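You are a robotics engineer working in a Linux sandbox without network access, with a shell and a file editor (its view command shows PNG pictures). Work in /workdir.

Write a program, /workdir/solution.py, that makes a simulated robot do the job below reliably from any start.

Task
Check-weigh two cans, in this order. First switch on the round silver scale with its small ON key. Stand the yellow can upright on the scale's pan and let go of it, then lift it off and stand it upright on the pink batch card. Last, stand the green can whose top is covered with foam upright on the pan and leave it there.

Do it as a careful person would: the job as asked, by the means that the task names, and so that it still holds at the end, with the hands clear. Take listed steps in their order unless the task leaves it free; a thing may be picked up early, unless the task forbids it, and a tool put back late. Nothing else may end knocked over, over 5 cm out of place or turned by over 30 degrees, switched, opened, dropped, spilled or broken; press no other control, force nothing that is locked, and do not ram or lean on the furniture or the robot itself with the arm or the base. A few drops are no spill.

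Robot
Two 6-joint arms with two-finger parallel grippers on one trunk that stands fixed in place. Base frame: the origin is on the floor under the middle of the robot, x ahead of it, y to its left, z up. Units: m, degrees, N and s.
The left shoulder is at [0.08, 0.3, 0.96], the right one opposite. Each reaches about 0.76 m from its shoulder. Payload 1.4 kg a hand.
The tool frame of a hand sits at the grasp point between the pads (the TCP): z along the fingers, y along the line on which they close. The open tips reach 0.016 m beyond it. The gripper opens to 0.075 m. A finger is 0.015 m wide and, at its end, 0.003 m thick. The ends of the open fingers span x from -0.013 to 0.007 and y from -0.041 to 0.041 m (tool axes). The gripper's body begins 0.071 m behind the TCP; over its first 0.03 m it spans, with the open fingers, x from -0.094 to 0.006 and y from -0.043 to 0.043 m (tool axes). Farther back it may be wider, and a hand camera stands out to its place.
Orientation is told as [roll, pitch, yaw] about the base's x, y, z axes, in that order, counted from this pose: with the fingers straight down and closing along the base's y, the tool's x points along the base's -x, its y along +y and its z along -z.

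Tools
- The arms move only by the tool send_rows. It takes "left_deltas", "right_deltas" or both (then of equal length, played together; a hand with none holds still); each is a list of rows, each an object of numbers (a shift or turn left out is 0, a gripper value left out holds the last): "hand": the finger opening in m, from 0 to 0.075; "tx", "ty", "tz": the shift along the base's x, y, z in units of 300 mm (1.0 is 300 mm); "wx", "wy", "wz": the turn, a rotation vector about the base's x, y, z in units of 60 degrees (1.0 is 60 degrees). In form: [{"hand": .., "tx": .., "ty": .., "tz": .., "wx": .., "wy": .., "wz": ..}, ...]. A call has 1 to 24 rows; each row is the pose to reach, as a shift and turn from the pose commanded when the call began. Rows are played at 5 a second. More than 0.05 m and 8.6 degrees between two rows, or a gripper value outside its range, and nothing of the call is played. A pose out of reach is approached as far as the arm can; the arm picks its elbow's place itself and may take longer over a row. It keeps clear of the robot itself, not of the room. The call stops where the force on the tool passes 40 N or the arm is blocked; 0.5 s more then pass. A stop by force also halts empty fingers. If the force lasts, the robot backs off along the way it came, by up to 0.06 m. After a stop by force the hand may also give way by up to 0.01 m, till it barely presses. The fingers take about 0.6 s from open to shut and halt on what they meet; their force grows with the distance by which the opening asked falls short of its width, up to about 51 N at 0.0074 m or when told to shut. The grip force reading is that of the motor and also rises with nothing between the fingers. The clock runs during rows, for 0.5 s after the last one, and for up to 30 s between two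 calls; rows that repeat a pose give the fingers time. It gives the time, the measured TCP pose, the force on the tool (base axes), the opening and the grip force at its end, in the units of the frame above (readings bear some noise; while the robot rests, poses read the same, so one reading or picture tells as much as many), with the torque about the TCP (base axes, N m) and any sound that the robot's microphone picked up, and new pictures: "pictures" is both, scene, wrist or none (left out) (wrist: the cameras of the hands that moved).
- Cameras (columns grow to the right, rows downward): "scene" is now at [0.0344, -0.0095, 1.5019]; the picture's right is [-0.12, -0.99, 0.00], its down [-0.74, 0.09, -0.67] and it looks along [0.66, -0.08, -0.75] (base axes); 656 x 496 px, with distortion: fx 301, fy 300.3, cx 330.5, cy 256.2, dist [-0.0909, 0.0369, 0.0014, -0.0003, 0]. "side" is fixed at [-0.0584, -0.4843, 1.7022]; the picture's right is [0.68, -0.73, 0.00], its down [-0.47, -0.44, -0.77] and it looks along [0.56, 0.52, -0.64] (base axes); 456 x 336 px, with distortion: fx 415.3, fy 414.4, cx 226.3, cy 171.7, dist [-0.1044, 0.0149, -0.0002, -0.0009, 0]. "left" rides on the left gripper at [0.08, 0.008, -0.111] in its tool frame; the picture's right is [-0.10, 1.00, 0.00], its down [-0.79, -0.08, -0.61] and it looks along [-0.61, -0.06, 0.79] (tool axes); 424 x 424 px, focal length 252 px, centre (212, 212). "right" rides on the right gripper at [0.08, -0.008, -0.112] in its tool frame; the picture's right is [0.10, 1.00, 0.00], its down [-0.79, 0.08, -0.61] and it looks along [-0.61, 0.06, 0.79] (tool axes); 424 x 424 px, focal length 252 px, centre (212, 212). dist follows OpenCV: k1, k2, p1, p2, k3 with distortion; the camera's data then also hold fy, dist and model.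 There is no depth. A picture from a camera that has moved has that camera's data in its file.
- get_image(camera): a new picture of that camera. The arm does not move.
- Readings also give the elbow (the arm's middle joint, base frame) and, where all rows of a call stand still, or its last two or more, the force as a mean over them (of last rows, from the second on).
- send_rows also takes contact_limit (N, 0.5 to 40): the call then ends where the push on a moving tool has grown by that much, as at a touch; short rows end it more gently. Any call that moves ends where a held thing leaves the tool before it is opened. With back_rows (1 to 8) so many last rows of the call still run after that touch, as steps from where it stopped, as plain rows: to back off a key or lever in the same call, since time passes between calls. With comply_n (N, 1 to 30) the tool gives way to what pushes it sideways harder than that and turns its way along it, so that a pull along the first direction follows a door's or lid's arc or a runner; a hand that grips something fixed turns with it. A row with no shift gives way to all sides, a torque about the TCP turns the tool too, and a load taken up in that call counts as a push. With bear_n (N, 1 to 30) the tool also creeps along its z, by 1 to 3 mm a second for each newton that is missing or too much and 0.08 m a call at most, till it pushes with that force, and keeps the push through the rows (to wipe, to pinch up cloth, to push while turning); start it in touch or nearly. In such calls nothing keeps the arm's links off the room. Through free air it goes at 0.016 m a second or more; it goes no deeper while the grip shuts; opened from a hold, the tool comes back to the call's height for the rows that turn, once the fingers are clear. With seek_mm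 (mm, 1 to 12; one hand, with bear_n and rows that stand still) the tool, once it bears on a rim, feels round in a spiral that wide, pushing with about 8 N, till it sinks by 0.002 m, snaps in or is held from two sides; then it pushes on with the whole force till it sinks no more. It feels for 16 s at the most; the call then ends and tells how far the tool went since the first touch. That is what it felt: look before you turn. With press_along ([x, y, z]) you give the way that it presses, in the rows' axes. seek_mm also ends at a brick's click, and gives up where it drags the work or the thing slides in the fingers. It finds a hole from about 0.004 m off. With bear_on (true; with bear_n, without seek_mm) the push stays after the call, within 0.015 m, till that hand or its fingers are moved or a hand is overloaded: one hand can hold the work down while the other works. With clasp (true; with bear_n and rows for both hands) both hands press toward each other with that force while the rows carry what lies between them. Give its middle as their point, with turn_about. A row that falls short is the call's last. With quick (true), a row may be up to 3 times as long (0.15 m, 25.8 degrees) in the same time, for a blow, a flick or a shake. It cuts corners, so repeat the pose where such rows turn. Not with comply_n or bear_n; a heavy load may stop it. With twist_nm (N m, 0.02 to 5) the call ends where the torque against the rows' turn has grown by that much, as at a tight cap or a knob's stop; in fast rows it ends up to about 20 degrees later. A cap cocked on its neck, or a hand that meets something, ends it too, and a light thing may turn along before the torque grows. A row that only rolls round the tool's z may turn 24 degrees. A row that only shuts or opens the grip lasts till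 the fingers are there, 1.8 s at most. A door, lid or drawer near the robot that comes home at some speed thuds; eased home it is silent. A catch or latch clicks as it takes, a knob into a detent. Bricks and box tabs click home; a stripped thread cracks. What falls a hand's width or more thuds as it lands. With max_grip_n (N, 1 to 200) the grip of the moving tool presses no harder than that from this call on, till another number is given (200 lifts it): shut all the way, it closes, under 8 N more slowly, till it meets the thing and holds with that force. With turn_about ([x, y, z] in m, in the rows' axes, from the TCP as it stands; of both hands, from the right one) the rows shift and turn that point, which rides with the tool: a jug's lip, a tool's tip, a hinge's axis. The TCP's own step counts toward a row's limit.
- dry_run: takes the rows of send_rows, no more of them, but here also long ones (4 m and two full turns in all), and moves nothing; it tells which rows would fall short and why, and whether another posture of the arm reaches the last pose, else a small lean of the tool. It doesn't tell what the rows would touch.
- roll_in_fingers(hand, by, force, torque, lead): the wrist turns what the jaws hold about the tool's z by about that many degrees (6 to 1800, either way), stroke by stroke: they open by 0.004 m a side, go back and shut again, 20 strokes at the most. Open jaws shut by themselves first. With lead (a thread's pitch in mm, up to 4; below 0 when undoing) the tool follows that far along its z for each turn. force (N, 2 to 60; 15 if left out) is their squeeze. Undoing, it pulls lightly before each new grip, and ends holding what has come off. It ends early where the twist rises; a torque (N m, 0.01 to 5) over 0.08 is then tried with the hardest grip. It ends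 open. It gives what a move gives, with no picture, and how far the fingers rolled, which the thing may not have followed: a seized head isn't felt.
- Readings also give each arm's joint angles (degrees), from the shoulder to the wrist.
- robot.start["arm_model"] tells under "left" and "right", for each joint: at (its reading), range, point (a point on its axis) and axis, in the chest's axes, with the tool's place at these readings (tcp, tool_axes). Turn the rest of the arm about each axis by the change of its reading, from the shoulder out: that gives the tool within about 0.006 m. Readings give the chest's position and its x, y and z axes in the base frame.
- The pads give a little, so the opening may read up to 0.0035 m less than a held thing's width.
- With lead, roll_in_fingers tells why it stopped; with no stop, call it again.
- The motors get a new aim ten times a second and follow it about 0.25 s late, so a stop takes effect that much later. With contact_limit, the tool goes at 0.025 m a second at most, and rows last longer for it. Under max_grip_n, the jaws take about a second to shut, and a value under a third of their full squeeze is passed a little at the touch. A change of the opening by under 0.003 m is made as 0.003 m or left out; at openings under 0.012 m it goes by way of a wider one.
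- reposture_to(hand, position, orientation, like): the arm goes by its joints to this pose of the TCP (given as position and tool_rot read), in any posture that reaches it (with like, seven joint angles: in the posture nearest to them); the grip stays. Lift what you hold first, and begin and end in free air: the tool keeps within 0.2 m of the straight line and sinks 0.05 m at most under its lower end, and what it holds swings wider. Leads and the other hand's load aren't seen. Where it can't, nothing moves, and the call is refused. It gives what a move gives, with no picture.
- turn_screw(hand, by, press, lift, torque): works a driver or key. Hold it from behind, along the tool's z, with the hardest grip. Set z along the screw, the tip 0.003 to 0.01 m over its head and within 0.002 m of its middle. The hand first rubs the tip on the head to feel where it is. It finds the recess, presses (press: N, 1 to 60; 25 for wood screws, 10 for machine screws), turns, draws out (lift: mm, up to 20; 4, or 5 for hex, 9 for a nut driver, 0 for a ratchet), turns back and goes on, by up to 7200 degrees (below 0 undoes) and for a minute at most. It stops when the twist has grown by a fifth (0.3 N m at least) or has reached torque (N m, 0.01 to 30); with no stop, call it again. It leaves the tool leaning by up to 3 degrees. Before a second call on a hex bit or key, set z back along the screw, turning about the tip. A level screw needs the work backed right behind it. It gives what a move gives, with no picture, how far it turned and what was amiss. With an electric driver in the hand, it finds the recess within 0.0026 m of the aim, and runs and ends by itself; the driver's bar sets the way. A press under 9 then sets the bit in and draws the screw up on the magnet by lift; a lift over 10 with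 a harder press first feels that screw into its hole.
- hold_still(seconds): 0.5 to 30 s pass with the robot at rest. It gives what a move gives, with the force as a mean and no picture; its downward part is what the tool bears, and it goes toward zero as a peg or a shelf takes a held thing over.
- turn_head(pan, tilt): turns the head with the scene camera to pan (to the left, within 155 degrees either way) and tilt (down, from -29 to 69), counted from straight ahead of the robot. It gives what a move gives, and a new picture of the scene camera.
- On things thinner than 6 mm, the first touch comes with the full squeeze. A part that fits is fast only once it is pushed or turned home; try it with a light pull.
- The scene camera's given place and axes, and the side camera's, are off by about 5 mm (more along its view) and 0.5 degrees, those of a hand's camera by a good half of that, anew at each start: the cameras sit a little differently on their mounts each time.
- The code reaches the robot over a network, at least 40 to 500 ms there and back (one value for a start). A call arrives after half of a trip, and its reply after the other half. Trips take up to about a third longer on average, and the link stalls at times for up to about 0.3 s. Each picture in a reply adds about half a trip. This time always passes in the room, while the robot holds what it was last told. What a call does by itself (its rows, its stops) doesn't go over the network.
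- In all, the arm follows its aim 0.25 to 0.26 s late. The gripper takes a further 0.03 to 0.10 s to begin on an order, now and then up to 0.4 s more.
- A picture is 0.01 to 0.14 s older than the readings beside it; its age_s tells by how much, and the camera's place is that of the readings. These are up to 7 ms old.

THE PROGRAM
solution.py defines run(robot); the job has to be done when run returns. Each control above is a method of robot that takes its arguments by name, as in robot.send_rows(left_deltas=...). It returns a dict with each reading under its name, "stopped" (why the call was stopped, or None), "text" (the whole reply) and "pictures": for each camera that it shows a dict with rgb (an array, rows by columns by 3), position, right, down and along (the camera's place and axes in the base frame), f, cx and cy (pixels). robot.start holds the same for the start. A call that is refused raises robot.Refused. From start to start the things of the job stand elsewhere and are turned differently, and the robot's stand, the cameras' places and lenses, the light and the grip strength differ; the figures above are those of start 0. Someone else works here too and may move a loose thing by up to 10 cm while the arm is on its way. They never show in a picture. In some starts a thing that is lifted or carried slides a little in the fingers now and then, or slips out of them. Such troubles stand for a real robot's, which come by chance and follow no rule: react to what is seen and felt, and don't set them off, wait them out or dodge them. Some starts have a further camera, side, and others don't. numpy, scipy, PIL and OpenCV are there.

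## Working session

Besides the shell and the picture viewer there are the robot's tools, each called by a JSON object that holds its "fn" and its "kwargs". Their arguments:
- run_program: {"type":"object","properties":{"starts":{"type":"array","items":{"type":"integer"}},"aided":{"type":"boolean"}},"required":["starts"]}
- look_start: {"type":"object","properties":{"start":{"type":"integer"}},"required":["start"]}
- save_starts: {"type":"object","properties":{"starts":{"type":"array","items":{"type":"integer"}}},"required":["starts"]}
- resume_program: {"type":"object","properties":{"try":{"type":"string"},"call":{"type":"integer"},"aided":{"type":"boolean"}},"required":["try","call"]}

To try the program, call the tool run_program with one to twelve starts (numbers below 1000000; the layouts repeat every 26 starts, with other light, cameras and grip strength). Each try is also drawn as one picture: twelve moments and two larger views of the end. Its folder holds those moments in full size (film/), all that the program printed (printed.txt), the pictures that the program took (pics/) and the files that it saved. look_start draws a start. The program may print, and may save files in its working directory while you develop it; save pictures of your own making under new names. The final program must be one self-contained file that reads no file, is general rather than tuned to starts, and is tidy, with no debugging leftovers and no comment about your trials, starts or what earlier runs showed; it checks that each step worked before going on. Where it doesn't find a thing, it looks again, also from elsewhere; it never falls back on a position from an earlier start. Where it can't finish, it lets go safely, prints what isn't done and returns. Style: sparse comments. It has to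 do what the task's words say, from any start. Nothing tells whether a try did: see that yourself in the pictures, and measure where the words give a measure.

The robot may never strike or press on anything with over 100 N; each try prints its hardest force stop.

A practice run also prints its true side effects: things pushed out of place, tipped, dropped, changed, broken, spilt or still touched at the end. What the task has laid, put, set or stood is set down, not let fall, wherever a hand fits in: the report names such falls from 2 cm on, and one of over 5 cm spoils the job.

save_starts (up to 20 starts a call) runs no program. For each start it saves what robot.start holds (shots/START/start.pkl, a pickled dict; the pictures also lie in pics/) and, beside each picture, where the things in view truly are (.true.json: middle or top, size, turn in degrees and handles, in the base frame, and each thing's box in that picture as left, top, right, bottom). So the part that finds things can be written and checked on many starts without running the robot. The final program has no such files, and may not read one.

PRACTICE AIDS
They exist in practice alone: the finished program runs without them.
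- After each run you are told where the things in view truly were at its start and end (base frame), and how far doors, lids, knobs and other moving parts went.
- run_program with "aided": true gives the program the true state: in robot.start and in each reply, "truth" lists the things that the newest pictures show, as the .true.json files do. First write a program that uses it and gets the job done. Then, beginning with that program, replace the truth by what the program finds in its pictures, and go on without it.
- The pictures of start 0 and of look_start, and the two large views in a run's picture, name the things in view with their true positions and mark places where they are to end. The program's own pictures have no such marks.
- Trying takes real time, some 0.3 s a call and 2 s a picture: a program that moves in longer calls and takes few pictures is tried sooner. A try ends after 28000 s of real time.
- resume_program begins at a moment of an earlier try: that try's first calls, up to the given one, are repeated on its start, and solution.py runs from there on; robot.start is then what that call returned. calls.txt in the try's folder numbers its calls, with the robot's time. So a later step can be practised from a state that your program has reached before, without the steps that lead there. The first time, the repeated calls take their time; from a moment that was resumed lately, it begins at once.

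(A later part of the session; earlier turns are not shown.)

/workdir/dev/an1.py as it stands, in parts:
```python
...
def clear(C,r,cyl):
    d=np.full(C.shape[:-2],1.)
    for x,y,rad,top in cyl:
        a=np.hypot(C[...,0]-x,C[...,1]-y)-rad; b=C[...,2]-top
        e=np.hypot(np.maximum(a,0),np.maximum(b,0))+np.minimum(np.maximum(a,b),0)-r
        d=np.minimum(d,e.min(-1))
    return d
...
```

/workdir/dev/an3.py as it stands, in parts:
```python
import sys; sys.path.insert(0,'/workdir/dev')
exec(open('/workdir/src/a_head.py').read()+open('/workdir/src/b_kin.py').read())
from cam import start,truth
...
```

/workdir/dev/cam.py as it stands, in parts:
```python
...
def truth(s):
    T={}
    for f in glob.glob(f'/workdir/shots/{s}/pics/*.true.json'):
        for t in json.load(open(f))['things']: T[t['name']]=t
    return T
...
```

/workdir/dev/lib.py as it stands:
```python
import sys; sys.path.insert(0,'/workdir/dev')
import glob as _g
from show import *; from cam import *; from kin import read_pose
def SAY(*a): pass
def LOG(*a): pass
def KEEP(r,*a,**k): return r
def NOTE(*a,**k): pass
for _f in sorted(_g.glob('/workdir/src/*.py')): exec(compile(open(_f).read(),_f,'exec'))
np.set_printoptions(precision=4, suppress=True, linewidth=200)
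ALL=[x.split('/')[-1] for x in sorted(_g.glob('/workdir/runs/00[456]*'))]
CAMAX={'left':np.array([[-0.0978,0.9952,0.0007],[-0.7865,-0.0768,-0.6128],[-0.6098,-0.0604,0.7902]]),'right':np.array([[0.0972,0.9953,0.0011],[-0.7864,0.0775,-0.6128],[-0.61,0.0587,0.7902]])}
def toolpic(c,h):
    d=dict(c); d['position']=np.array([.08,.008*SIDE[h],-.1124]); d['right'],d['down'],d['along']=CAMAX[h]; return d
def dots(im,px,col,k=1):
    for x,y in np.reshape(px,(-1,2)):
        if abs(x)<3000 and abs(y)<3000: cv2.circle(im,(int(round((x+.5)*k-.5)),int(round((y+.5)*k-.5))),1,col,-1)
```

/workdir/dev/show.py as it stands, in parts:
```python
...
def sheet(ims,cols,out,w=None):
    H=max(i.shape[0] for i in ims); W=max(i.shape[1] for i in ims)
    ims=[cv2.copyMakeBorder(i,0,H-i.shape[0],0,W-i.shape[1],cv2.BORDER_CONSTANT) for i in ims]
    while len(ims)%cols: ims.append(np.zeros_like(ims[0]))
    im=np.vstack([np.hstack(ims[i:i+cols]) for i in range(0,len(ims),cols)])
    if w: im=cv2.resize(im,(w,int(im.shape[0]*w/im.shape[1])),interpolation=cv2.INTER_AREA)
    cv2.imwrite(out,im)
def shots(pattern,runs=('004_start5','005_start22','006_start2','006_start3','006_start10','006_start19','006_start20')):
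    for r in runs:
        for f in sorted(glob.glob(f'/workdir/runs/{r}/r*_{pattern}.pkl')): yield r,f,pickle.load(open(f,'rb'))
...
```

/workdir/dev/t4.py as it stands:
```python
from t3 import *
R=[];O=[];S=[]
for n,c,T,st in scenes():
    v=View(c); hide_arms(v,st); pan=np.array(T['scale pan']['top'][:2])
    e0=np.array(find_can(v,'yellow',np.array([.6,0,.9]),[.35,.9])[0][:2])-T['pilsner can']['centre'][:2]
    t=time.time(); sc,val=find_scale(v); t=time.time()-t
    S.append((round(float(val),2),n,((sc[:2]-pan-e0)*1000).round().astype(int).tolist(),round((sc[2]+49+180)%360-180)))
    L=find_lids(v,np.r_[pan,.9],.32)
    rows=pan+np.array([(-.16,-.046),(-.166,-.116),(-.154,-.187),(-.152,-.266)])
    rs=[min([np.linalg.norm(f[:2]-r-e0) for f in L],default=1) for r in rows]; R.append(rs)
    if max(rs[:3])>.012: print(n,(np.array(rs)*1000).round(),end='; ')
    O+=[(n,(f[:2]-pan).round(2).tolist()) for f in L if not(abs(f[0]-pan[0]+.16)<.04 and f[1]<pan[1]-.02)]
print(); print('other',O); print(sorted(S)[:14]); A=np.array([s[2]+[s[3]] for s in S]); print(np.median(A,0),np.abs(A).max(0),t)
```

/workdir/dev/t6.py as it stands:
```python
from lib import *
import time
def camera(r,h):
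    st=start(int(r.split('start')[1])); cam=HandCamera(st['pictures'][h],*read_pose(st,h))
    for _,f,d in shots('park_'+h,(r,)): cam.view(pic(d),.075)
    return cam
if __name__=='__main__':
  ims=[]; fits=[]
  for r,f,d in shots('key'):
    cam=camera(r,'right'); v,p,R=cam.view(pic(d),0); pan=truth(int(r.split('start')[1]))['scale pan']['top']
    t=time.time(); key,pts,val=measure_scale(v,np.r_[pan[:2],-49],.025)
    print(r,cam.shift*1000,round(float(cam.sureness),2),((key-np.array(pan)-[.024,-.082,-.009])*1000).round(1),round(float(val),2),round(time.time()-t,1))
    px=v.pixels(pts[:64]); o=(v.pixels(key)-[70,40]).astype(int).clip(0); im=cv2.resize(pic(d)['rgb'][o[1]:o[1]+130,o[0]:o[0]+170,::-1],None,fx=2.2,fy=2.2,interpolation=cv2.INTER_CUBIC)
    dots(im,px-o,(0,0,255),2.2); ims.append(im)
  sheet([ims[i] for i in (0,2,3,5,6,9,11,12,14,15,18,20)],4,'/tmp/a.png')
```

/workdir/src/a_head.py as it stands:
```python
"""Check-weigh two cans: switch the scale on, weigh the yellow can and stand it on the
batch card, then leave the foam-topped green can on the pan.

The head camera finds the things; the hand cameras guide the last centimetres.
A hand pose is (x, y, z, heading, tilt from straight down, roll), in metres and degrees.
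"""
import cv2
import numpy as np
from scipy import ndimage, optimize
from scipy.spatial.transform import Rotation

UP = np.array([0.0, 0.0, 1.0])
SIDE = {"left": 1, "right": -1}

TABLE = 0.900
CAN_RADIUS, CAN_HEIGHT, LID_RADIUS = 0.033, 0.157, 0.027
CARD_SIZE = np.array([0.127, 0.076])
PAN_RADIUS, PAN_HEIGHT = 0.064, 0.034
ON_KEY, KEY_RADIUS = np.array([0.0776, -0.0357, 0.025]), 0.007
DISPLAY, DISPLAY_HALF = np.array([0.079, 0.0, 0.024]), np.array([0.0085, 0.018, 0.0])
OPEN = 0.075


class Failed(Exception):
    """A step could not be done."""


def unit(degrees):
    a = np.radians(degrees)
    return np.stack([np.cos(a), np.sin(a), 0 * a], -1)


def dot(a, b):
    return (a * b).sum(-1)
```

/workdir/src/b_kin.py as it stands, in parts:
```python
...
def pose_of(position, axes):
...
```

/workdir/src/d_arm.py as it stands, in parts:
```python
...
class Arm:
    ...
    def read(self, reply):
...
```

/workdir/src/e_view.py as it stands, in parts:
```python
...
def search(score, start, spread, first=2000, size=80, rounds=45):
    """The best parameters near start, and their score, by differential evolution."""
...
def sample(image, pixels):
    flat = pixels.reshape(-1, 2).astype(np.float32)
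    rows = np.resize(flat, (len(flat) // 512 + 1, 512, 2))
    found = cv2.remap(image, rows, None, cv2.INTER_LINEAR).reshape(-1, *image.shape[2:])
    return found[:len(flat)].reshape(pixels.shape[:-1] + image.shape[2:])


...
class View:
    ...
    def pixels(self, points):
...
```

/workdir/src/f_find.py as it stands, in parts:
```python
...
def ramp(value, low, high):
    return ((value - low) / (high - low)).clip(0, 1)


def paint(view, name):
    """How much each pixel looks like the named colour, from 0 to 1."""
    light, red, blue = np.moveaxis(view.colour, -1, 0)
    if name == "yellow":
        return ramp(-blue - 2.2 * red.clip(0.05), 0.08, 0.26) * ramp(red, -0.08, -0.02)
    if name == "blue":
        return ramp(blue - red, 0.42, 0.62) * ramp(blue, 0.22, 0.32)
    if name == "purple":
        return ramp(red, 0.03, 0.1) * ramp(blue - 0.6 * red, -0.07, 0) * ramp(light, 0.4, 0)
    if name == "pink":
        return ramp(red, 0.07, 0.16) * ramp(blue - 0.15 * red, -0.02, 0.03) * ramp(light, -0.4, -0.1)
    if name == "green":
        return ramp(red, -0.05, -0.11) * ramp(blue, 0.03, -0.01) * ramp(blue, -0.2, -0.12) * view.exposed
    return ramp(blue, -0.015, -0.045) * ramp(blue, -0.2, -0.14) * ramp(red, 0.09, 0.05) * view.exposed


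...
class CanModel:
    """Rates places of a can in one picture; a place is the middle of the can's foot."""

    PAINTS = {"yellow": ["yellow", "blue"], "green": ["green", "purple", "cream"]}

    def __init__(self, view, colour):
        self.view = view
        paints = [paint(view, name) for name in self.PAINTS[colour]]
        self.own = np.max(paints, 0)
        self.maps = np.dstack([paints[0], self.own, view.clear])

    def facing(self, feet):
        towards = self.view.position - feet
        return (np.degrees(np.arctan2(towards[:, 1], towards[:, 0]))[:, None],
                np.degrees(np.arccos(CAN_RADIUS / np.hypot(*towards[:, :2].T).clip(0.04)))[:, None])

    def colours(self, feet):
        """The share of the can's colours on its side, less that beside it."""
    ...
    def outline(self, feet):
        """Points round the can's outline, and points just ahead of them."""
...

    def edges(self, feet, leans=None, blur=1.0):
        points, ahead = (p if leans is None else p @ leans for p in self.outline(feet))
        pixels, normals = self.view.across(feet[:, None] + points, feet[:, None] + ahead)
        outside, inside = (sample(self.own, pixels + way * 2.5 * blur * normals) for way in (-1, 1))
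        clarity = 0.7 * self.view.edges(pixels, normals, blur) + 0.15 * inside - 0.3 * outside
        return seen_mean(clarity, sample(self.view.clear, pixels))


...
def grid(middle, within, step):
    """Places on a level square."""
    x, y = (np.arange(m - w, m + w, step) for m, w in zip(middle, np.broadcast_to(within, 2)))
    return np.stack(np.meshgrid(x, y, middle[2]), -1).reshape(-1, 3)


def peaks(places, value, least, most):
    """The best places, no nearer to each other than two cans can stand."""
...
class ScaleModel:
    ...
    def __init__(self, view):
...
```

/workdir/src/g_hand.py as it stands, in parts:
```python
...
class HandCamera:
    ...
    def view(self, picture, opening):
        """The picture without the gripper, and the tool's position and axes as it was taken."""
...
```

View /tmp/a.png

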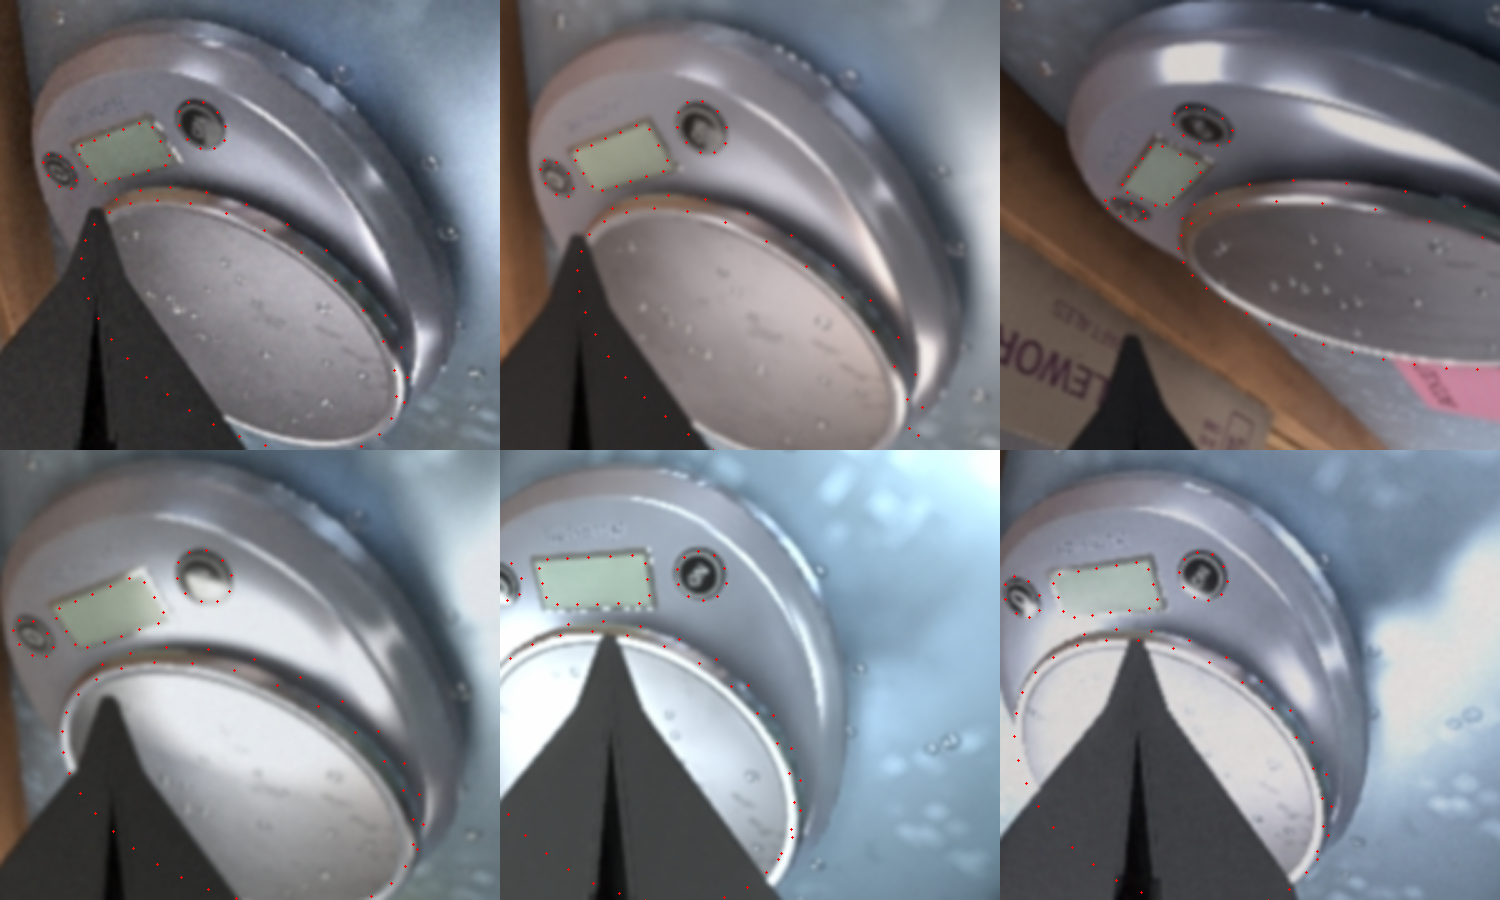

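```bash
cd /workdir && python3 - <<'E'
s=open('src/a_head.py').read()
s=s.replace("0.064, 0.034","0.063, 0.034").replace("np.array([0.0776, -0.0357, 0.025]), 0.007","np.array([0.078, -0.0357, 0.025]), 0.0078").replace("np.array([0.079, 0.0, 0.024]), np.array([0.0085, 0.018, 0.0])","np.array([0.0773, 0.0, 0.025]), np.array([0.008, 0.019, 0.0])")
open('src/a_head.py','w').write(s)
E
cat >> src/g_hand.py <<'E'


def measure_can(view, colour, foot, within):
    """The can as the hand sees it: the middle of its top, its axis, and a score."""
    model, pivot = CanModel(view, colour), 0.1 * UP
    feet = grid(foot, within, 0.006)
    feet = feet[np.linalg.norm((feet - view.position)[:, :2], axis=1) > 0.07]
    spread = np.array([0.015, 0.015, 0.014, 6, 6])

    def posed(p):
        leans = Rotation.from_rotvec(np.c_[p[:, 3:], 0 * p[:, 0]], degrees=True).as_matrix().transpose(0, 2, 1)
        return p[:, :3] + pivot - pivot @ leans, leans

    def rate(blur):
        def score(p):
            places, leans = posed(p)
            odd = (p[:, 2:] - [foot[2], 0, 0]) / spread[2:]
            return model.edges(places, leans, blur) + 0.2 * model.colours(places) - 0.012 * dot(odd, odd)
        return score

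    first = feet[np.argmax(model.colours(feet) + model.edges(feet, blur=4.0))]
    rough, _ = search(rate(2.5), np.r_[first, 0, 0], spread, 2500, 60, 25)
    pose, score = search(rate(1.2), rough, 0.3 * spread, 500, 40, 30)
    (place,), (lean,) = posed(pose[None])
    return place + CAN_HEIGHT * lean[2], lean[2], score
E
cd dev; sed -i 's/sc,val=find_scale(v)/sc,val=find_scale(v,np.array([.6,0,.9]),[.35,.9])/; s/    L=find_lids.*/    continue/' t4.py; python3 t4.py | sed 's/array//; s/  */ /g'
cat > t8.py <<'E'
from t6 import *
ims=[]
for r,f,d in shots('pre_*'):
    h='left' if 'left' in f else 'right'; col='yellow' if 'pre_Y' in f else 'green'
    cam=camera(r,h); v,p,R=cam.view(pic(d),.075); xy=np.array(truth(int(r.split('start')[1]))['pilsner can' if col=='yellow' else 'foamy dark ale can']['centre'][:2])
    t=time.time(); top,ax,val=measure_can(v,col,np.r_[xy+[.03,-.04],.9],.13); t=time.time()-t
    hd=pose_of(p,R)[3]; B=np.array([unit(hd),unit(hd+90),UP])
    print(r,col[0],h[0],(B@(top-.035*ax-np.r_[xy,1.022])*1000).round(1),np.degrees(B@ax)[:2].round(1),round(float(val),2),round(t,1))
    m=CanModel(v,col); foot=top-.157*ax; L=Rotation.align_vectors(ax[None],UP[None])[0].as_matrix().T
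    im=pic(d)['rgb'][:290,80:344,::-1].copy(); dots(im,v.pixels(foot+m.outline(foot[None])[0]@L)-[80,0],(0,0,255)); ims.append(im)
sheet(ims[1::2]+ims[0:8:2],6,'/tmp/a.png')
E
python3 t8.py
```

```text
other []
[(0.54, 's22', [14, 279], -118), (0.57, 's28', [304, 829], 41), (0.6, '006_start2', [-274, -470], 30), (0.6, 's25', [-183, -203], 108), (0.61, 's2', [-272, -339], 29), (0.61, 's39', [-97, -302], -108), (0.62, '005_start2', [-273, -453], 26), (0.63, '005_start16', [295, 886], -82), (0.63, 's21', [299, 896], -69), (0.64, 's16', [296, 887], -82), (0.64, 's31', [308, 881], -82), (0.65, 's29', [-2, 0], 0), (0.65, 's33', [-92, -280], -108), (0.65, 's9', [294, 810], 55)]
[ 2. 1. -1.] [308 896 148] 0.3394660949707031
004_start5 y l [120.4 -30.8  -8.5] [-3.8  3.5] 0.63 0.1
004_start5 y l [107.6 -28.   -5.2] [1.5 0.6] 0.62 0.1
004_start5 g l [ 5.9 -2.3 -2.1] [-0.8 -2. ] 0.51 0.1
004_start5 g l [-2.4 -2.9 -4.2] [-5.3 -1.7] 0.5 0.1
005_start22 y l [26.8 -3.9  0.2] [-1.  -0.7] 0.72 0.1
005_start22 y l [27.4 -0.7 -0.2] [-2.   0.6] 0.73 0.1
005_start22 g l [ 2.9  1.7 -8.9] [-1.  -0.2] 0.65 0.1
005_start22 g l [10.1  3.  -5.3] [ 2.4 -0.2] 0.62 0.1
006_start2 y r [100.1  11.1   6.1] [3.4 1.3] 0.67 0.1
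006_start2 y r [77.   9.9  8.1] [-1.4  0.3] 0.58 0.1
006_start2 g l [13.2 -4.7 14.6] [-0.1 -5.5] 0.48 0.1
006_start2 g l [ 10.9  -3.  -17.4] [-0.2 -5. ] 0.49 0.1
006_start3 y l [ 86.1 -23.5 -18.3] [-0.6  0.5] 0.62 0.1
006_start3 y l [ 68.7 -23.2 -20. ] [-3.   1.5] 0.59 0.1
006_start3 g r [-0.1  1.7  0.9] [-3.2  0.3] 0.59 0.1
006_start3 g r [ 34.5  10.8 -12.5] [-1.9  0.6] 0.59 0.1
006_start10 y r [55.5 15.6  5.4] [ 0.5 -0.5] 0.51 0.1
006_start10 y r [32.8  9.6  2.7] [ 1.5 -3.1] 0.64 0.1
006_start10 g l [ 3.9 -6.8  5.4] [ 1.7 -4.5] 0.53 0.1
006_start10 g l [-3.1 -5.6  0.6] [-2.3 -4.5] 0.54 0.1
006_start19 y r [11.5 -1.1 -3. ] [2.1 2. ] 0.77 0.1
006_start19 y r [10.2 -3.8 -2.2] [1.2 1.9] 0.76 0.1
006_start19 g l [15.2 -4.7  8. ] [-2.7  1.3] 0.51 0.1
006_start19 g l [17.8 -3.   7.6] [1.1 0.8] 0.51 0.1
006_start20 y l [46.1 -9.5  2.3] [-2.9  0. ] 0.65 0.1
006_start20 y l [36.8 -6.  11.3] [ 1.9 -1. ] 0.67 0.1
006_start20 g l [ 5.1  0.9 10.5] [ 2.5 -0.5] 0.53 0.1
006_start20 g l [-5.1  2.3  2.3] [-4.  -1.8] 0.51 0.1
```

View /tmp/a.png

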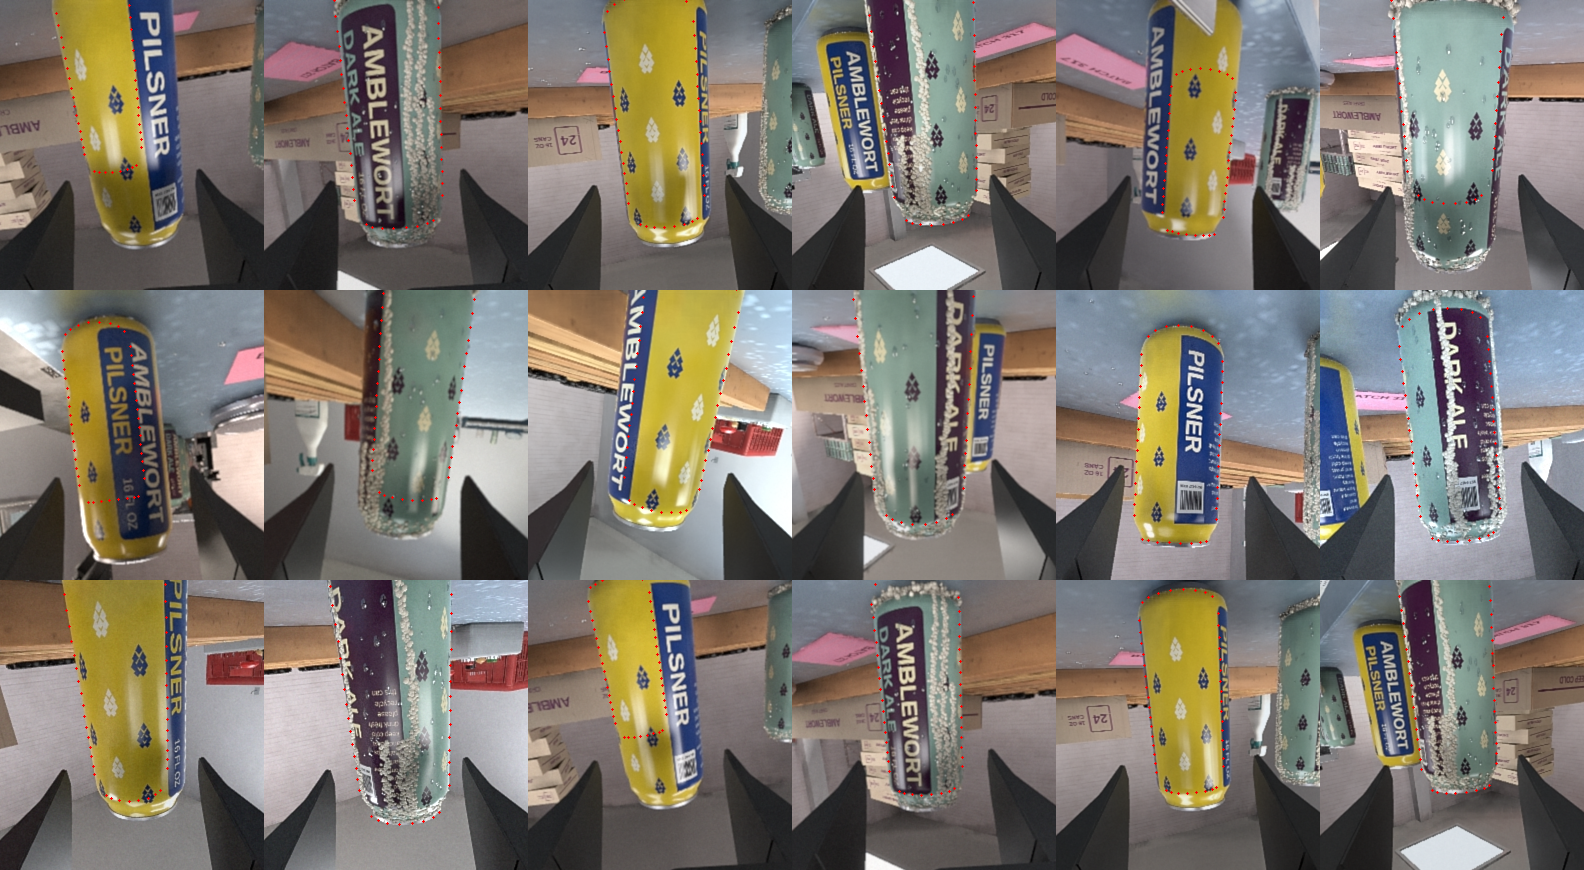

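```bash
cd /workdir/dev; cat > t9.py <<'E'
from t6 import *
ims=[]
for i,(r,f,d) in enumerate(shots('pre_*')):
    if i not in (1,3,9,11,13,15,17,19,25,27,23,5): continue
    h='left' if 'left' in f else 'right'; col='yellow' if 'pre_Y' in f else 'green'
    cam=camera(r,h); v,p,R=cam.view(pic(d),.075)
    P=[paint(v,n) for n in CanModel.PAINTS[col]]+[0*v.clear]
    im=(np.dstack([P[1],P[0],P[2]])*200+55*(1-v.clear[...,None])).astype(np.uint8)[:290,80:344]; ims.append(im)
sheet(ims,6,'/tmp/a.png')
E
python3 t9.py
```

```text
(no output)
```

View /tmp/a.png

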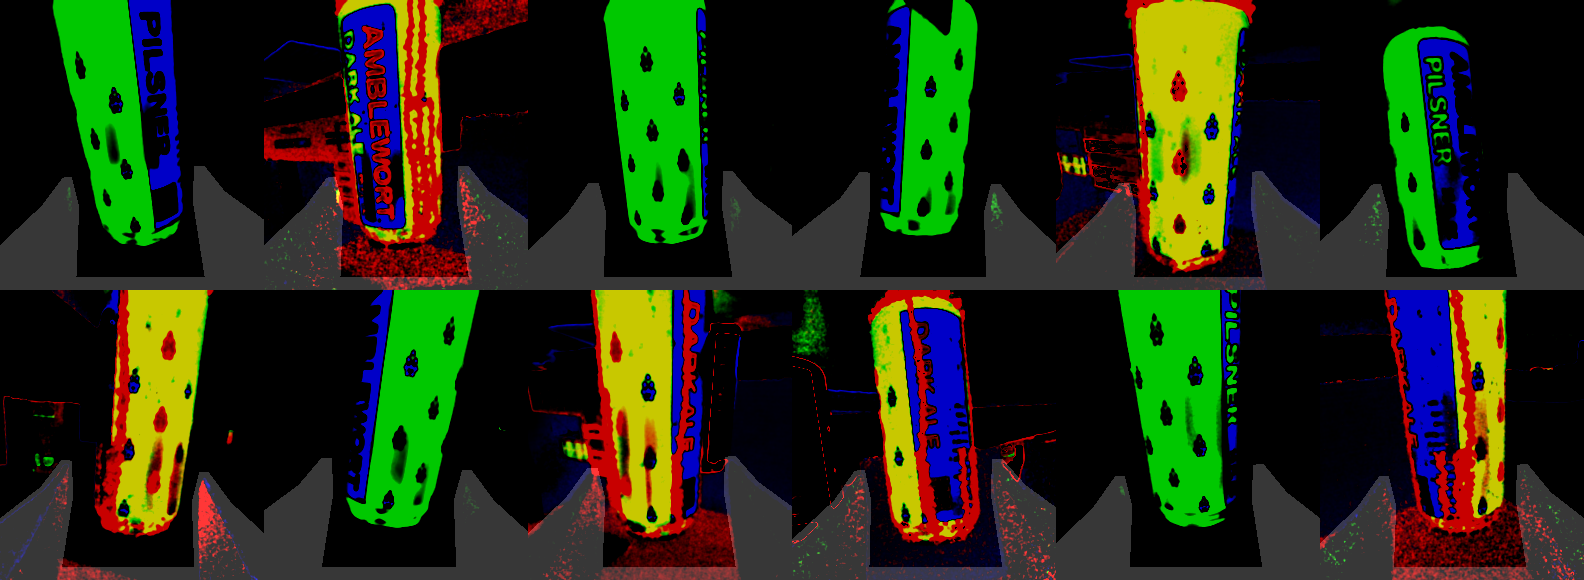

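```bash
cd /workdir && python3 - <<'E'
s=open('src/f_find.py').read()
s=s.replace('''    def __init__(self, view, colour):
        self.view = view
        paints = [paint(view, name) for name in self.PAINTS[colour]]
        self.own = np.max(paints, 0)
''','''    def __init__(self, view, colour, gap=1):
        self.view = view
        paints = [paint(view, name) for name in self.PAINTS[colour]]
        self.own = cv2.morphologyEx(np.max(paints, 0), cv2.MORPH_CLOSE, np.ones((gap, gap)))
''')
s=s.replace('''        outside, inside = (sample(self.own, pixels + way * 2.5 * blur * normals) for way in (-1, 1))
        clarity = 0.7 * self.view.edges(pixels, normals, blur) + 0.15 * inside - 0.3 * outside
''','''        outside, inside = (sample(self.own, pixels + way * 2.5 * blur * normals) for way in (-1, 1))
        clarity = 0.7 * self.view.edges(pixels, normals, blur) + 0.15 * inside - spill * outside
''').replace("def edges(self, feet, leans=None, blur=1.0):","def edges(self, feet, leans=None, blur=1.0, spill=0.3):")
open('src/f_find.py','w').write(s)
s=open('src/g_hand.py').read()
s=s.replace("CanModel(view, colour), 0.1","CanModel(view, colour, gap=9), 0.1").replace("model.edges(places, leans, blur)","model.edges(places, leans, blur, 0.7)").replace("model.edges(feet, blur=4.0)","model.edges(feet, blur=4.0, spill=1.0)")
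open('src/g_hand.py','w').write(s)
E
cd dev; python3 t8.py
```

```text
004_start5 y l [-7.9 -1.6 13.5] [-3.7  2.5] 0.75 0.1
004_start5 y l [-4.5 -0.  14.9] [-2.3  2.3] 0.74 0.1
004_start5 g l [-0.3 -2.   7.1] [-2.  -1.7] 0.37 0.1
004_start5 g l [ 4.8 -2.1 -1.9] [-1.9 -1.2] 0.33 0.1
005_start22 y l [8.8 0.7 6.8] [-0.6 -0.5] 0.77 0.1
005_start22 y l [5.2 2.  3.8] [-2.7 -0.8] 0.74 0.1
005_start22 g l [ -0.7   1.9 -10.6] [-0.3 -0.1] 0.38 0.1
005_start22 g l [ -3.8   1.3 -10.2] [1.3 0.1] 0.52 0.1
006_start2 y r [57.3  2.5  0.5] [-0.5  1.5] 0.55 0.1
006_start2 y r [43.3  2.2  0.3] [-0.9 -0.2] 0.47 0.1
006_start2 g l [-4.9 -1.3 18.7] [-0.5 -4.1] 0.31 0.1
006_start2 g l [-16.2  -6.1  21.4] [-4.5 -7.2] 0.38 0.1
006_start3 y l [ 83.8 -22.9 -18. ] [0.5 0.6] 0.51 0.1
006_start3 y l [ 5.4 -7.2 11.7] [-3.7  1.5] 0.71 0.1
006_start3 g r [-0.2  1.6  1. ] [-3.   0.3] 0.6 0.1
006_start3 g r [0.9 2.4 2.3] [-4.5  0.2] 0.61 0.1
006_start10 y r [5.1 2.1 2.6] [-0.3 -4. ] 0.7 0.1
006_start10 y r [3.1 1.2 2.4] [-0.5 -3.8] 0.68 0.1
006_start10 g l [-2.1 -8.1 17.1] [-4.1 -4.6] 0.33 0.1
006_start10 g l [-4.1 -6.9 10.7] [-3.7 -4.8] 0.32 0.1
006_start19 y r [11.1 -1.  -2.9] [1.3 2. ] 0.82 0.1
006_start19 y r [ 9.8 -3.8 -2. ] [0.5 1.8] 0.81 0.1
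006_start19 g l [-0.9 -1.8  4.3] [-2.3  1.9] 0.52 0.1
006_start19 g l [ 0.  -0.2  3.2] [-1.3  0.6] 0.53 0.1
006_start20 y l [-0.2 -0.5  4.7] [-2.9  0.1] 0.75 0.1
006_start20 y l [0.  1.6 2.5] [-3.1 -0.3] 0.72 0.1
006_start20 g l [2.7 0.7 8.6] [-2.1 -1.1] 0.45 0.1
006_start20 g l [-6.9  2.6  1.2] [-6.2 -1.2] 0.45 0.1
```

View /tmp/a.png

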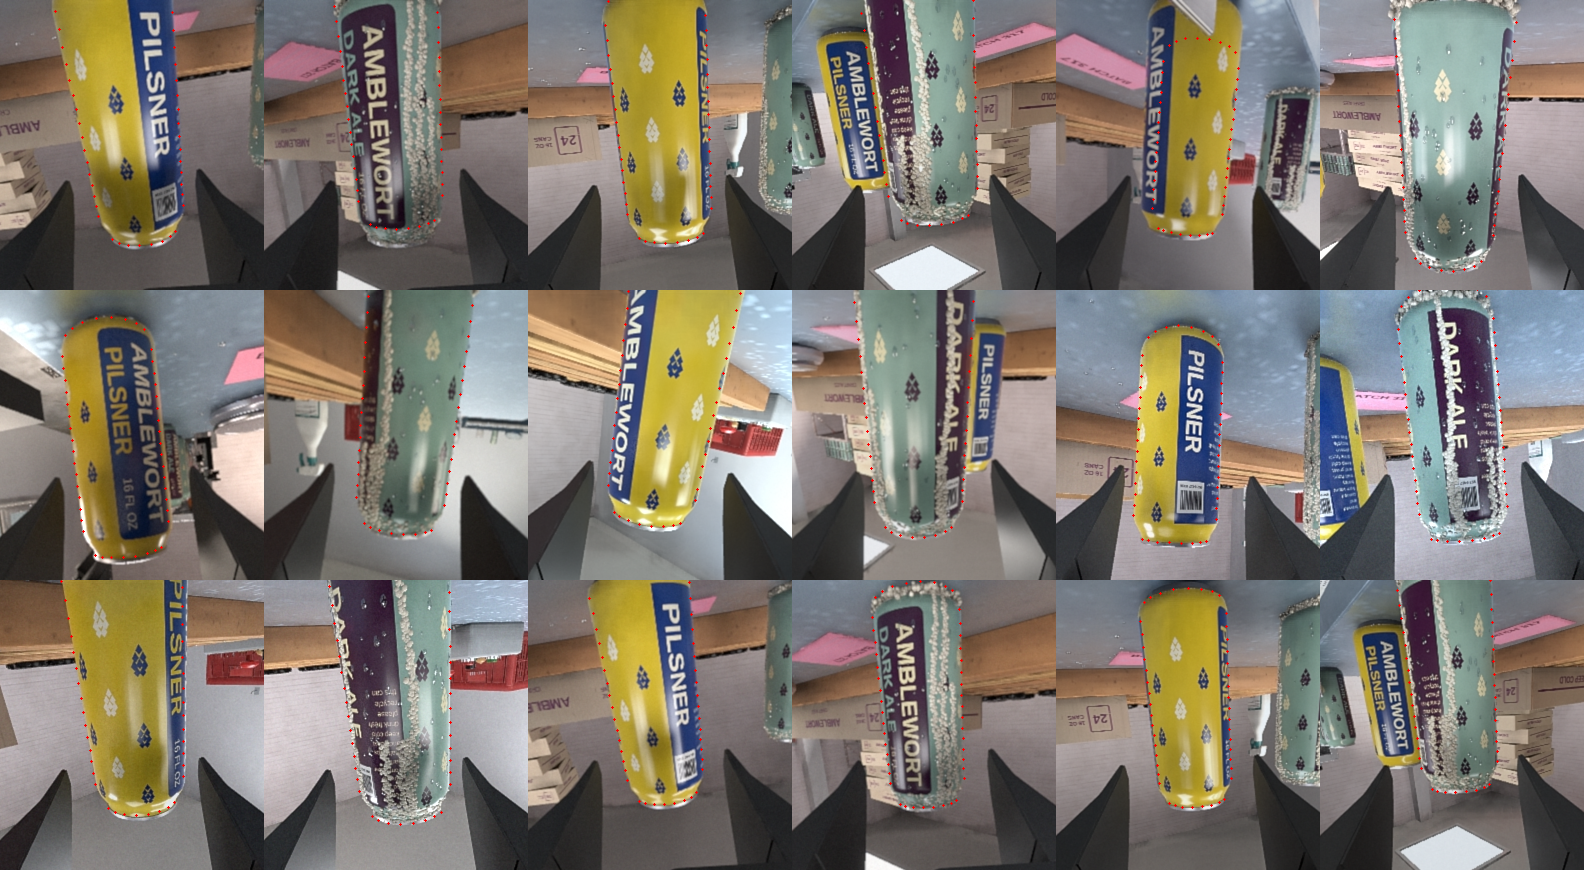

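```bash
cd /workdir && python3 - <<'E'
s=open('src/f_find.py').read()
s=s.replace('''    PAINTS = {"yellow": ["yellow", "blue"], "green": ["green", "purple", "cream"]}

    def __init__(self, view, colour, gap=1):
        self.view = view
        paints = [paint(view, name) for name in self.PAINTS[colour]]
        self.own = cv2.morphologyEx(np.max(paints, 0), cv2.MORPH_CLOSE, np.ones((gap, gap)))
''','''    def __init__(self, view, colour, close_up=False):
        self.view = view
        names = ["yellow", "blue"] if colour == "yellow" else ["green", "purple", "foam" if close_up else "cream"]
        paints = [paint(view, name) for name in names]
        self.own = np.max(paints, 0)
        if close_up:
            self.own = cv2.morphologyEx(cv2.medianBlur(self.own, 3), cv2.MORPH_CLOSE, np.ones((9, 9)))
''')
s=s.replace('''    return ramp(blue, -0.015, -0.045) * ramp(blue, -0.2, -0.14) * ramp(red, 0.09, 0.05) * view.exposed
''','''    cream = ramp(blue, -0.015, -0.045) * ramp(blue, -0.2, -0.14) * ramp(red, 0.09, 0.05) * view.exposed
    if name == "foam":
        grain = cv2.medianBlur(np.abs(light - cv2.GaussianBlur(light, (0, 0), 2)), 5)
        return cream * ramp(grain, 0.02, 0.04)
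    return cream
''')
open('src/f_find.py','w').write(s)
s=open('src/g_hand.py').read()
s=s.replace("gap=9","close_up=True")
s=s.replace('''    first = feet[np.argmax(model.colours(feet) + model.edges(feet, blur=4.0))]
    rough, _ = search(rate(2.5), np.r_[first, 0, 0], spread, 2500, 60, 25)
    pose, score = search(rate(1.2), rough, 0.3 * spread, 500, 40, 30)
''','''    nearness = 0.1 / np.linalg.norm((feet - view.position)[:, :2], axis=1)
    fits = []
    for first in [foot, *peaks(feet, (model.colours(feet) - 0.3) * nearness, 0, 2)]:
        rough, _ = search(rate(2.5), np.r_[first, 0, 0], spread, 2000, 60, 25)
        fits.append(search(rate(1.2), rough, 0.3 * spread, 500, 40, 30))
    pose, score = max(fits, key=lambda fit: fit[1])
''')
s=s.replace("return model.edges(places, leans, blur, 0.7) + 0.2 * model.colours(places) - 0.012 * dot(odd, odd)","""astray = ramp(np.linalg.norm(p[:, :2] - foot[:2], axis=1), 0.015, 0.04)
            return (model.edges(places, leans, blur, 0.7) + 0.2 * model.colours(places)
                    - 0.015 * dot(odd, odd) - 0.06 * astray)""")
open('src/g_hand.py','w').write(s)
E
cd dev; sed -i 's/np.r_\[xy+\[.03,-.04\],.9\]/np.r_[xy+eval(sys.argv[1]),.9]/; s/^    print(r,col.*/    print(r[4:],col[0]+h[0],(B@(top-.035*ax-np.r_[xy,1.022])*1000).round().astype(int),np.degrees(B@ax)[:2].round().astype(int),round(float(val),2),end="\\n" if len(ims)%2 else " | ")/' t8.py; python3 t8.py '[.06,-.06]'; echo;  python3 t8.py '[.008,-.006]'
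```

```text
start5 yl [-3 -2 16] [-2  2] 0.69 | start5 yl [-4  0 15] [-2  2] 0.68
start5 gl [-5 -3  8] [-4 -2] 0.38 | start5 gl [ 0 -4 11] [-1 -2] 0.37
start22 yl [8 1 7] [-1 -1] 0.7 | start22 yl [8 2 5] [ 0 -1] 0.67
start22 gl [  3   2 -10] [2 0] 0.56 | start22 gl [ 9  3 -5] [3 1] 0.5
start2 yr [58  2  1] [0 1] 0.5 | start2 yr [52  3  3] [0 0] 0.45
start2 gl [-5 -1 19] [-3 -3] 0.24 | start2 gl [-16  -6  21] [-4 -7] 0.34
start3 yl [ 70 -23 -12] [-4  0] 0.41 | start3 yl [ 6 -7 12] [-3  2] 0.64
start3 gr [-1  2  1] [-3  0] 0.53 | start3 gr [2 3 2] [-3  0] 0.54
start10 yr [5 2 3] [ 0 -4] 0.63 | start10 yr [3 1 2] [-1 -4] 0.62
start10 gl [-4 -8 15] [-2 -5] 0.42 | start10 gl [-27  -9  -3] [ 1 -4] 0.31
start19 yr [11 -1 -3] [1 2] 0.76 | start19 yr [10 -4 -2] [1 2] 0.75
start19 gl [ 8 -2 -5] [-4  2] 0.4 | start19 gl [2 0 3] [0 1] 0.5
start20 yl [ 2 -1  6] [ 0 -1] 0.68 | start20 yl [1 2 3] [-2  0] 0.65
start20 gl [2 1 9] [-1 -1] 0.52 | start20 gl [-1  3  6] [-5 -1] 0.49

start5 yl [-3 -2 17] [-2  3] 0.75 | start5 yl [-4  0 15] [-2  2] 0.74
start5 gl [-5 -2  8] [-4 -2] 0.44 | start5 gl [ 1 -4 11] [-1 -2] 0.43
start22 yl [8 1 7] [-1 -1] 0.76 | start22 yl [5 2 4] [-3 -1] 0.74
start22 gl [ 1  2 -9] [1 0] 0.62 | start22 gl [10  3 -5] [4 1] 0.56
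start2 yr [53  2  2] [-1  0] 0.48 | start2 yr [10 -4 -8] [2 1] 0.73
start2 gl [-18  -4  17] [-7 -6] 0.34 | start2 gl [-16  -6  22] [-4 -7] 0.37
start3 yl [ 77 -22 -18] [-5  2] 0.44 | start3 yl [ 9 -6 13] [0 2] 0.69
start3 gr [-1  2  0] [-3  0] 0.59 | start3 gr [28 10  2] [-2  0] 0.39
start10 yr [5 2 3] [-1 -4] 0.69 | start10 yr [2 1 2] [-1 -4] 0.68
start10 gl [-5 -8 14] [-3 -5] 0.49 | start10 gl [-5 -7 10] [-4 -5] 0.47
start19 yr [11 -1 -3] [1 2] 0.81 | start19 yr [ 9 -4 -2] [0 2] 0.81
start19 gl [ 8 -2 -4] [-5  2] 0.46 | start19 gl [1 0 3] [-1  1] 0.56
start20 yl [ 9  0 11] [2 0] 0.74 | start20 yl [1 2 3] [-2  0] 0.71
start20 gl [2 1 9] [-2 -1] 0.58 | start20 gl [-1  3  6] [-5 -1] 0.55
```

```bash
cd /workdir && python3 - <<'E'
s=open('src/g_hand.py').read()
s=s.replace('''        rough, _ = search(rate(2.5), np.r_[first, 0, 0], spread, 2000, 60, 25)
        fits.append(search(rate(1.2), rough, 0.3 * spread, 500, 40, 30))
''','''        rough, _ = search(rate(2.5), np.r_[first, 0, 0], spread, 4000, 60, 6)
        fits.append(search(rate(1.2), rough, 0.5 * spread, 2000, 60, 35))
''')
open('src/g_hand.py','w').write(s)
E
cd dev; sed -i 's/^sheet(.*/sheet([ims[i] for i in (8,9,10,11,12,13,15,18,19,22,2,3)],6,"\/tmp\/a.png")/' t8.py; python3 t8.py '[.06,-.06]'; echo;  python3 t8.py '[.008,-.006]'
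```

```text
start5 yl [-3 -2 16] [-2  2] 0.69 | start5 yl [-4  0 15] [-2  2] 0.68
start5 gl [-5 -3  8] [-4 -2] 0.38 | start5 gl [ 0 -4 11] [-1 -2] 0.37
start22 yl [8 1 7] [-1 -1] 0.7 | start22 yl [8 2 5] [ 0 -1] 0.67
start22 gl [  3   2 -10] [2 0] 0.56 | start22 gl [ 9  3 -5] [3 1] 0.5
start2 yr [58  2  1] [0 1] 0.5 | start2 yr [52  3  3] [0 0] 0.45
start2 gl [-5 -1 19] [-3 -3] 0.24 | start2 gl [-16  -6  21] [-4 -7] 0.34
start3 yl [ 70 -23 -12] [-4  0] 0.41 | start3 yl [ 6 -7 12] [-3  2] 0.64
start3 gr [-1  2  1] [-3  0] 0.53 | start3 gr [2 3 2] [-3  0] 0.54
start10 yr [5 2 3] [ 0 -4] 0.63 | start10 yr [3 1 2] [-1 -4] 0.62
start10 gl [-4 -8 15] [-2 -5] 0.42 | start10 gl [-27  -9  -3] [ 1 -4] 0.31
start19 yr [11 -1 -3] [1 2] 0.76 | start19 yr [10 -4 -2] [1 2] 0.75
start19 gl [ 8 -2 -5] [-4  2] 0.4 | start19 gl [2 0 3] [0 1] 0.5
start20 yl [ 2 -1  6] [ 0 -1] 0.68 | start20 yl [1 2 3] [-2  0] 0.65
start20 gl [2 1 9] [-1 -1] 0.52 | start20 gl [-1  3  6] [-5 -1] 0.49

start5 yl [-3 -2 17] [-2  3] 0.75 | start5 yl [-4  0 15] [-2  2] 0.74
start5 gl [-5 -2  8] [-4 -2] 0.44 | start5 gl [ 1 -4 11] [-1 -2] 0.43
start22 yl [8 1 7] [-1 -1] 0.76 | start22 yl [5 2 4] [-3 -1] 0.74
start22 gl [ 1  2 -9] [1 0] 0.62 | start22 gl [10  3 -5] [4 1] 0.56
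start2 yr [53  2  2] [-1  0] 0.48 | start2 yr [10 -4 -8] [2 1] 0.73
start2 gl [-18  -4  17] [-7 -6] 0.34 | start2 gl [-16  -6  22] [-4 -7] 0.37
start3 yl [ 77 -22 -18] [-5  2] 0.44 | start3 yl [ 9 -6 13] [0 2] 0.69
start3 gr [-1  2  0] [-3  0] 0.59 | start3 gr [28 10  2] [-2  0] 0.39
start10 yr [5 2 3] [-1 -4] 0.69 | start10 yr [2 1 2] [-1 -4] 0.68
start10 gl [-5 -8 14] [-3 -5] 0.49 | start10 gl [-5 -7 10] [-4 -5] 0.47
start19 yr [11 -1 -3] [1 2] 0.81 | start19 yr [ 9 -4 -2] [0 2] 0.81
start19 gl [ 8 -2 -4] [-5  2] 0.46 | start19 gl [1 0 3] [-1  1] 0.56
start20 yl [ 9  0 11] [2 0] 0.74 | start20 yl [1 2 3] [-2  0] 0.71
start20 gl [2 1 9] [-2 -1] 0.58 | start20 gl [-1  3  6] [-5 -1] 0.55
```

View /tmp/a.png

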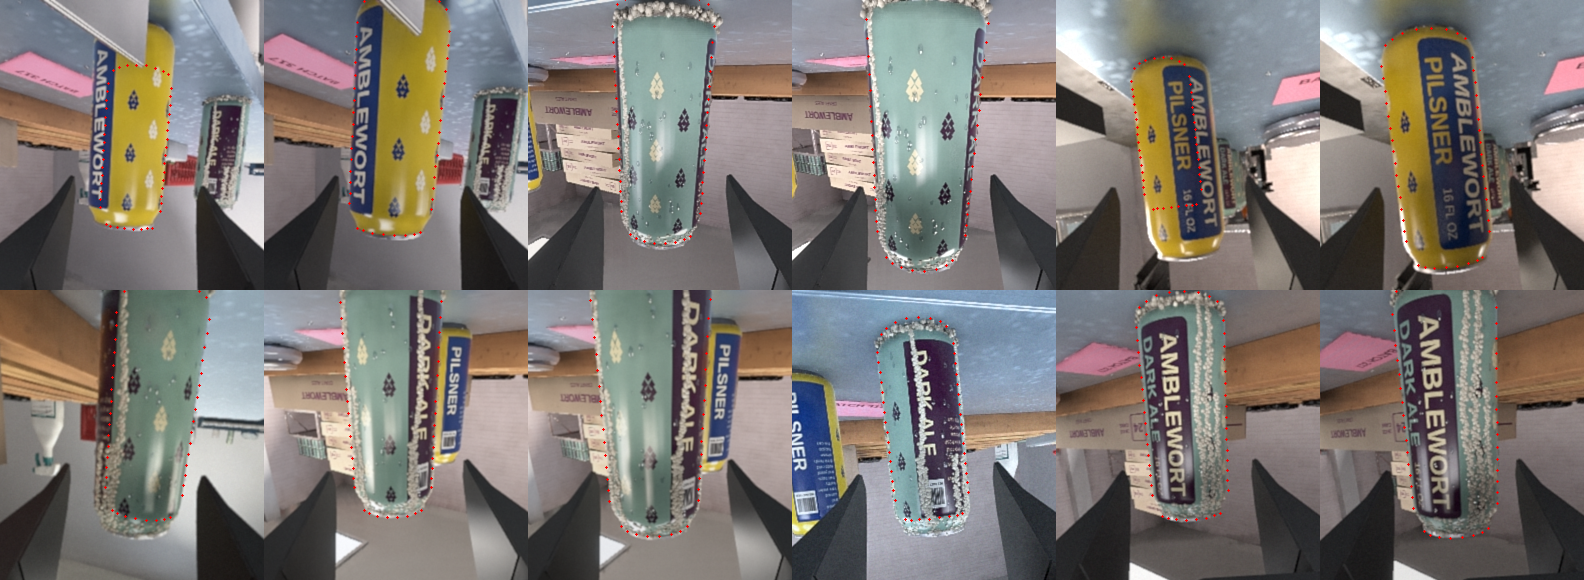

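```bash
cd /workdir && sed -n '/^def measure_can/,$p' src/g_hand.py
```

```text
def measure_can(view, colour, foot, within):
    """The can as the hand sees it: the middle of its top, its axis, and a score."""
    model, pivot = CanModel(view, colour, close_up=True), 0.1 * UP
    feet = grid(foot, within, 0.006)
    feet = feet[np.linalg.norm((feet - view.position)[:, :2], axis=1) > 0.07]
    spread = np.array([0.015, 0.015, 0.014, 6, 6])

    def posed(p):
        leans = Rotation.from_rotvec(np.c_[p[:, 3:], 0 * p[:, 0]], degrees=True).as_matrix().transpose(0, 2, 1)
        return p[:, :3] + pivot - pivot @ leans, leans

    def rate(blur):
        def score(p):
            places, leans = posed(p)
            odd = (p[:, 2:] - [foot[2], 0, 0]) / spread[2:]
            astray = ramp(np.linalg.norm(p[:, :2] - foot[:2], axis=1), 0.015, 0.04)
            return (model.edges(places, leans, blur, 0.7) + 0.2 * model.colours(places)
                    - 0.015 * dot(odd, odd) - 0.06 * astray)
        return score

    first = feet[np.argmax(model.colours(feet) + model.edges(feet, blur=4.0, spill=1.0))]
    rough, _ = search(rate(2.5), np.r_[first, 0, 0], spread, 2500, 60, 25)
    pose, score = search(rate(1.2), rough, 0.3 * spread, 500, 40, 30)
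    (place,), (lean,) = posed(pose[None])
    return place + CAN_HEIGHT * lean[2], lean[2], score
```

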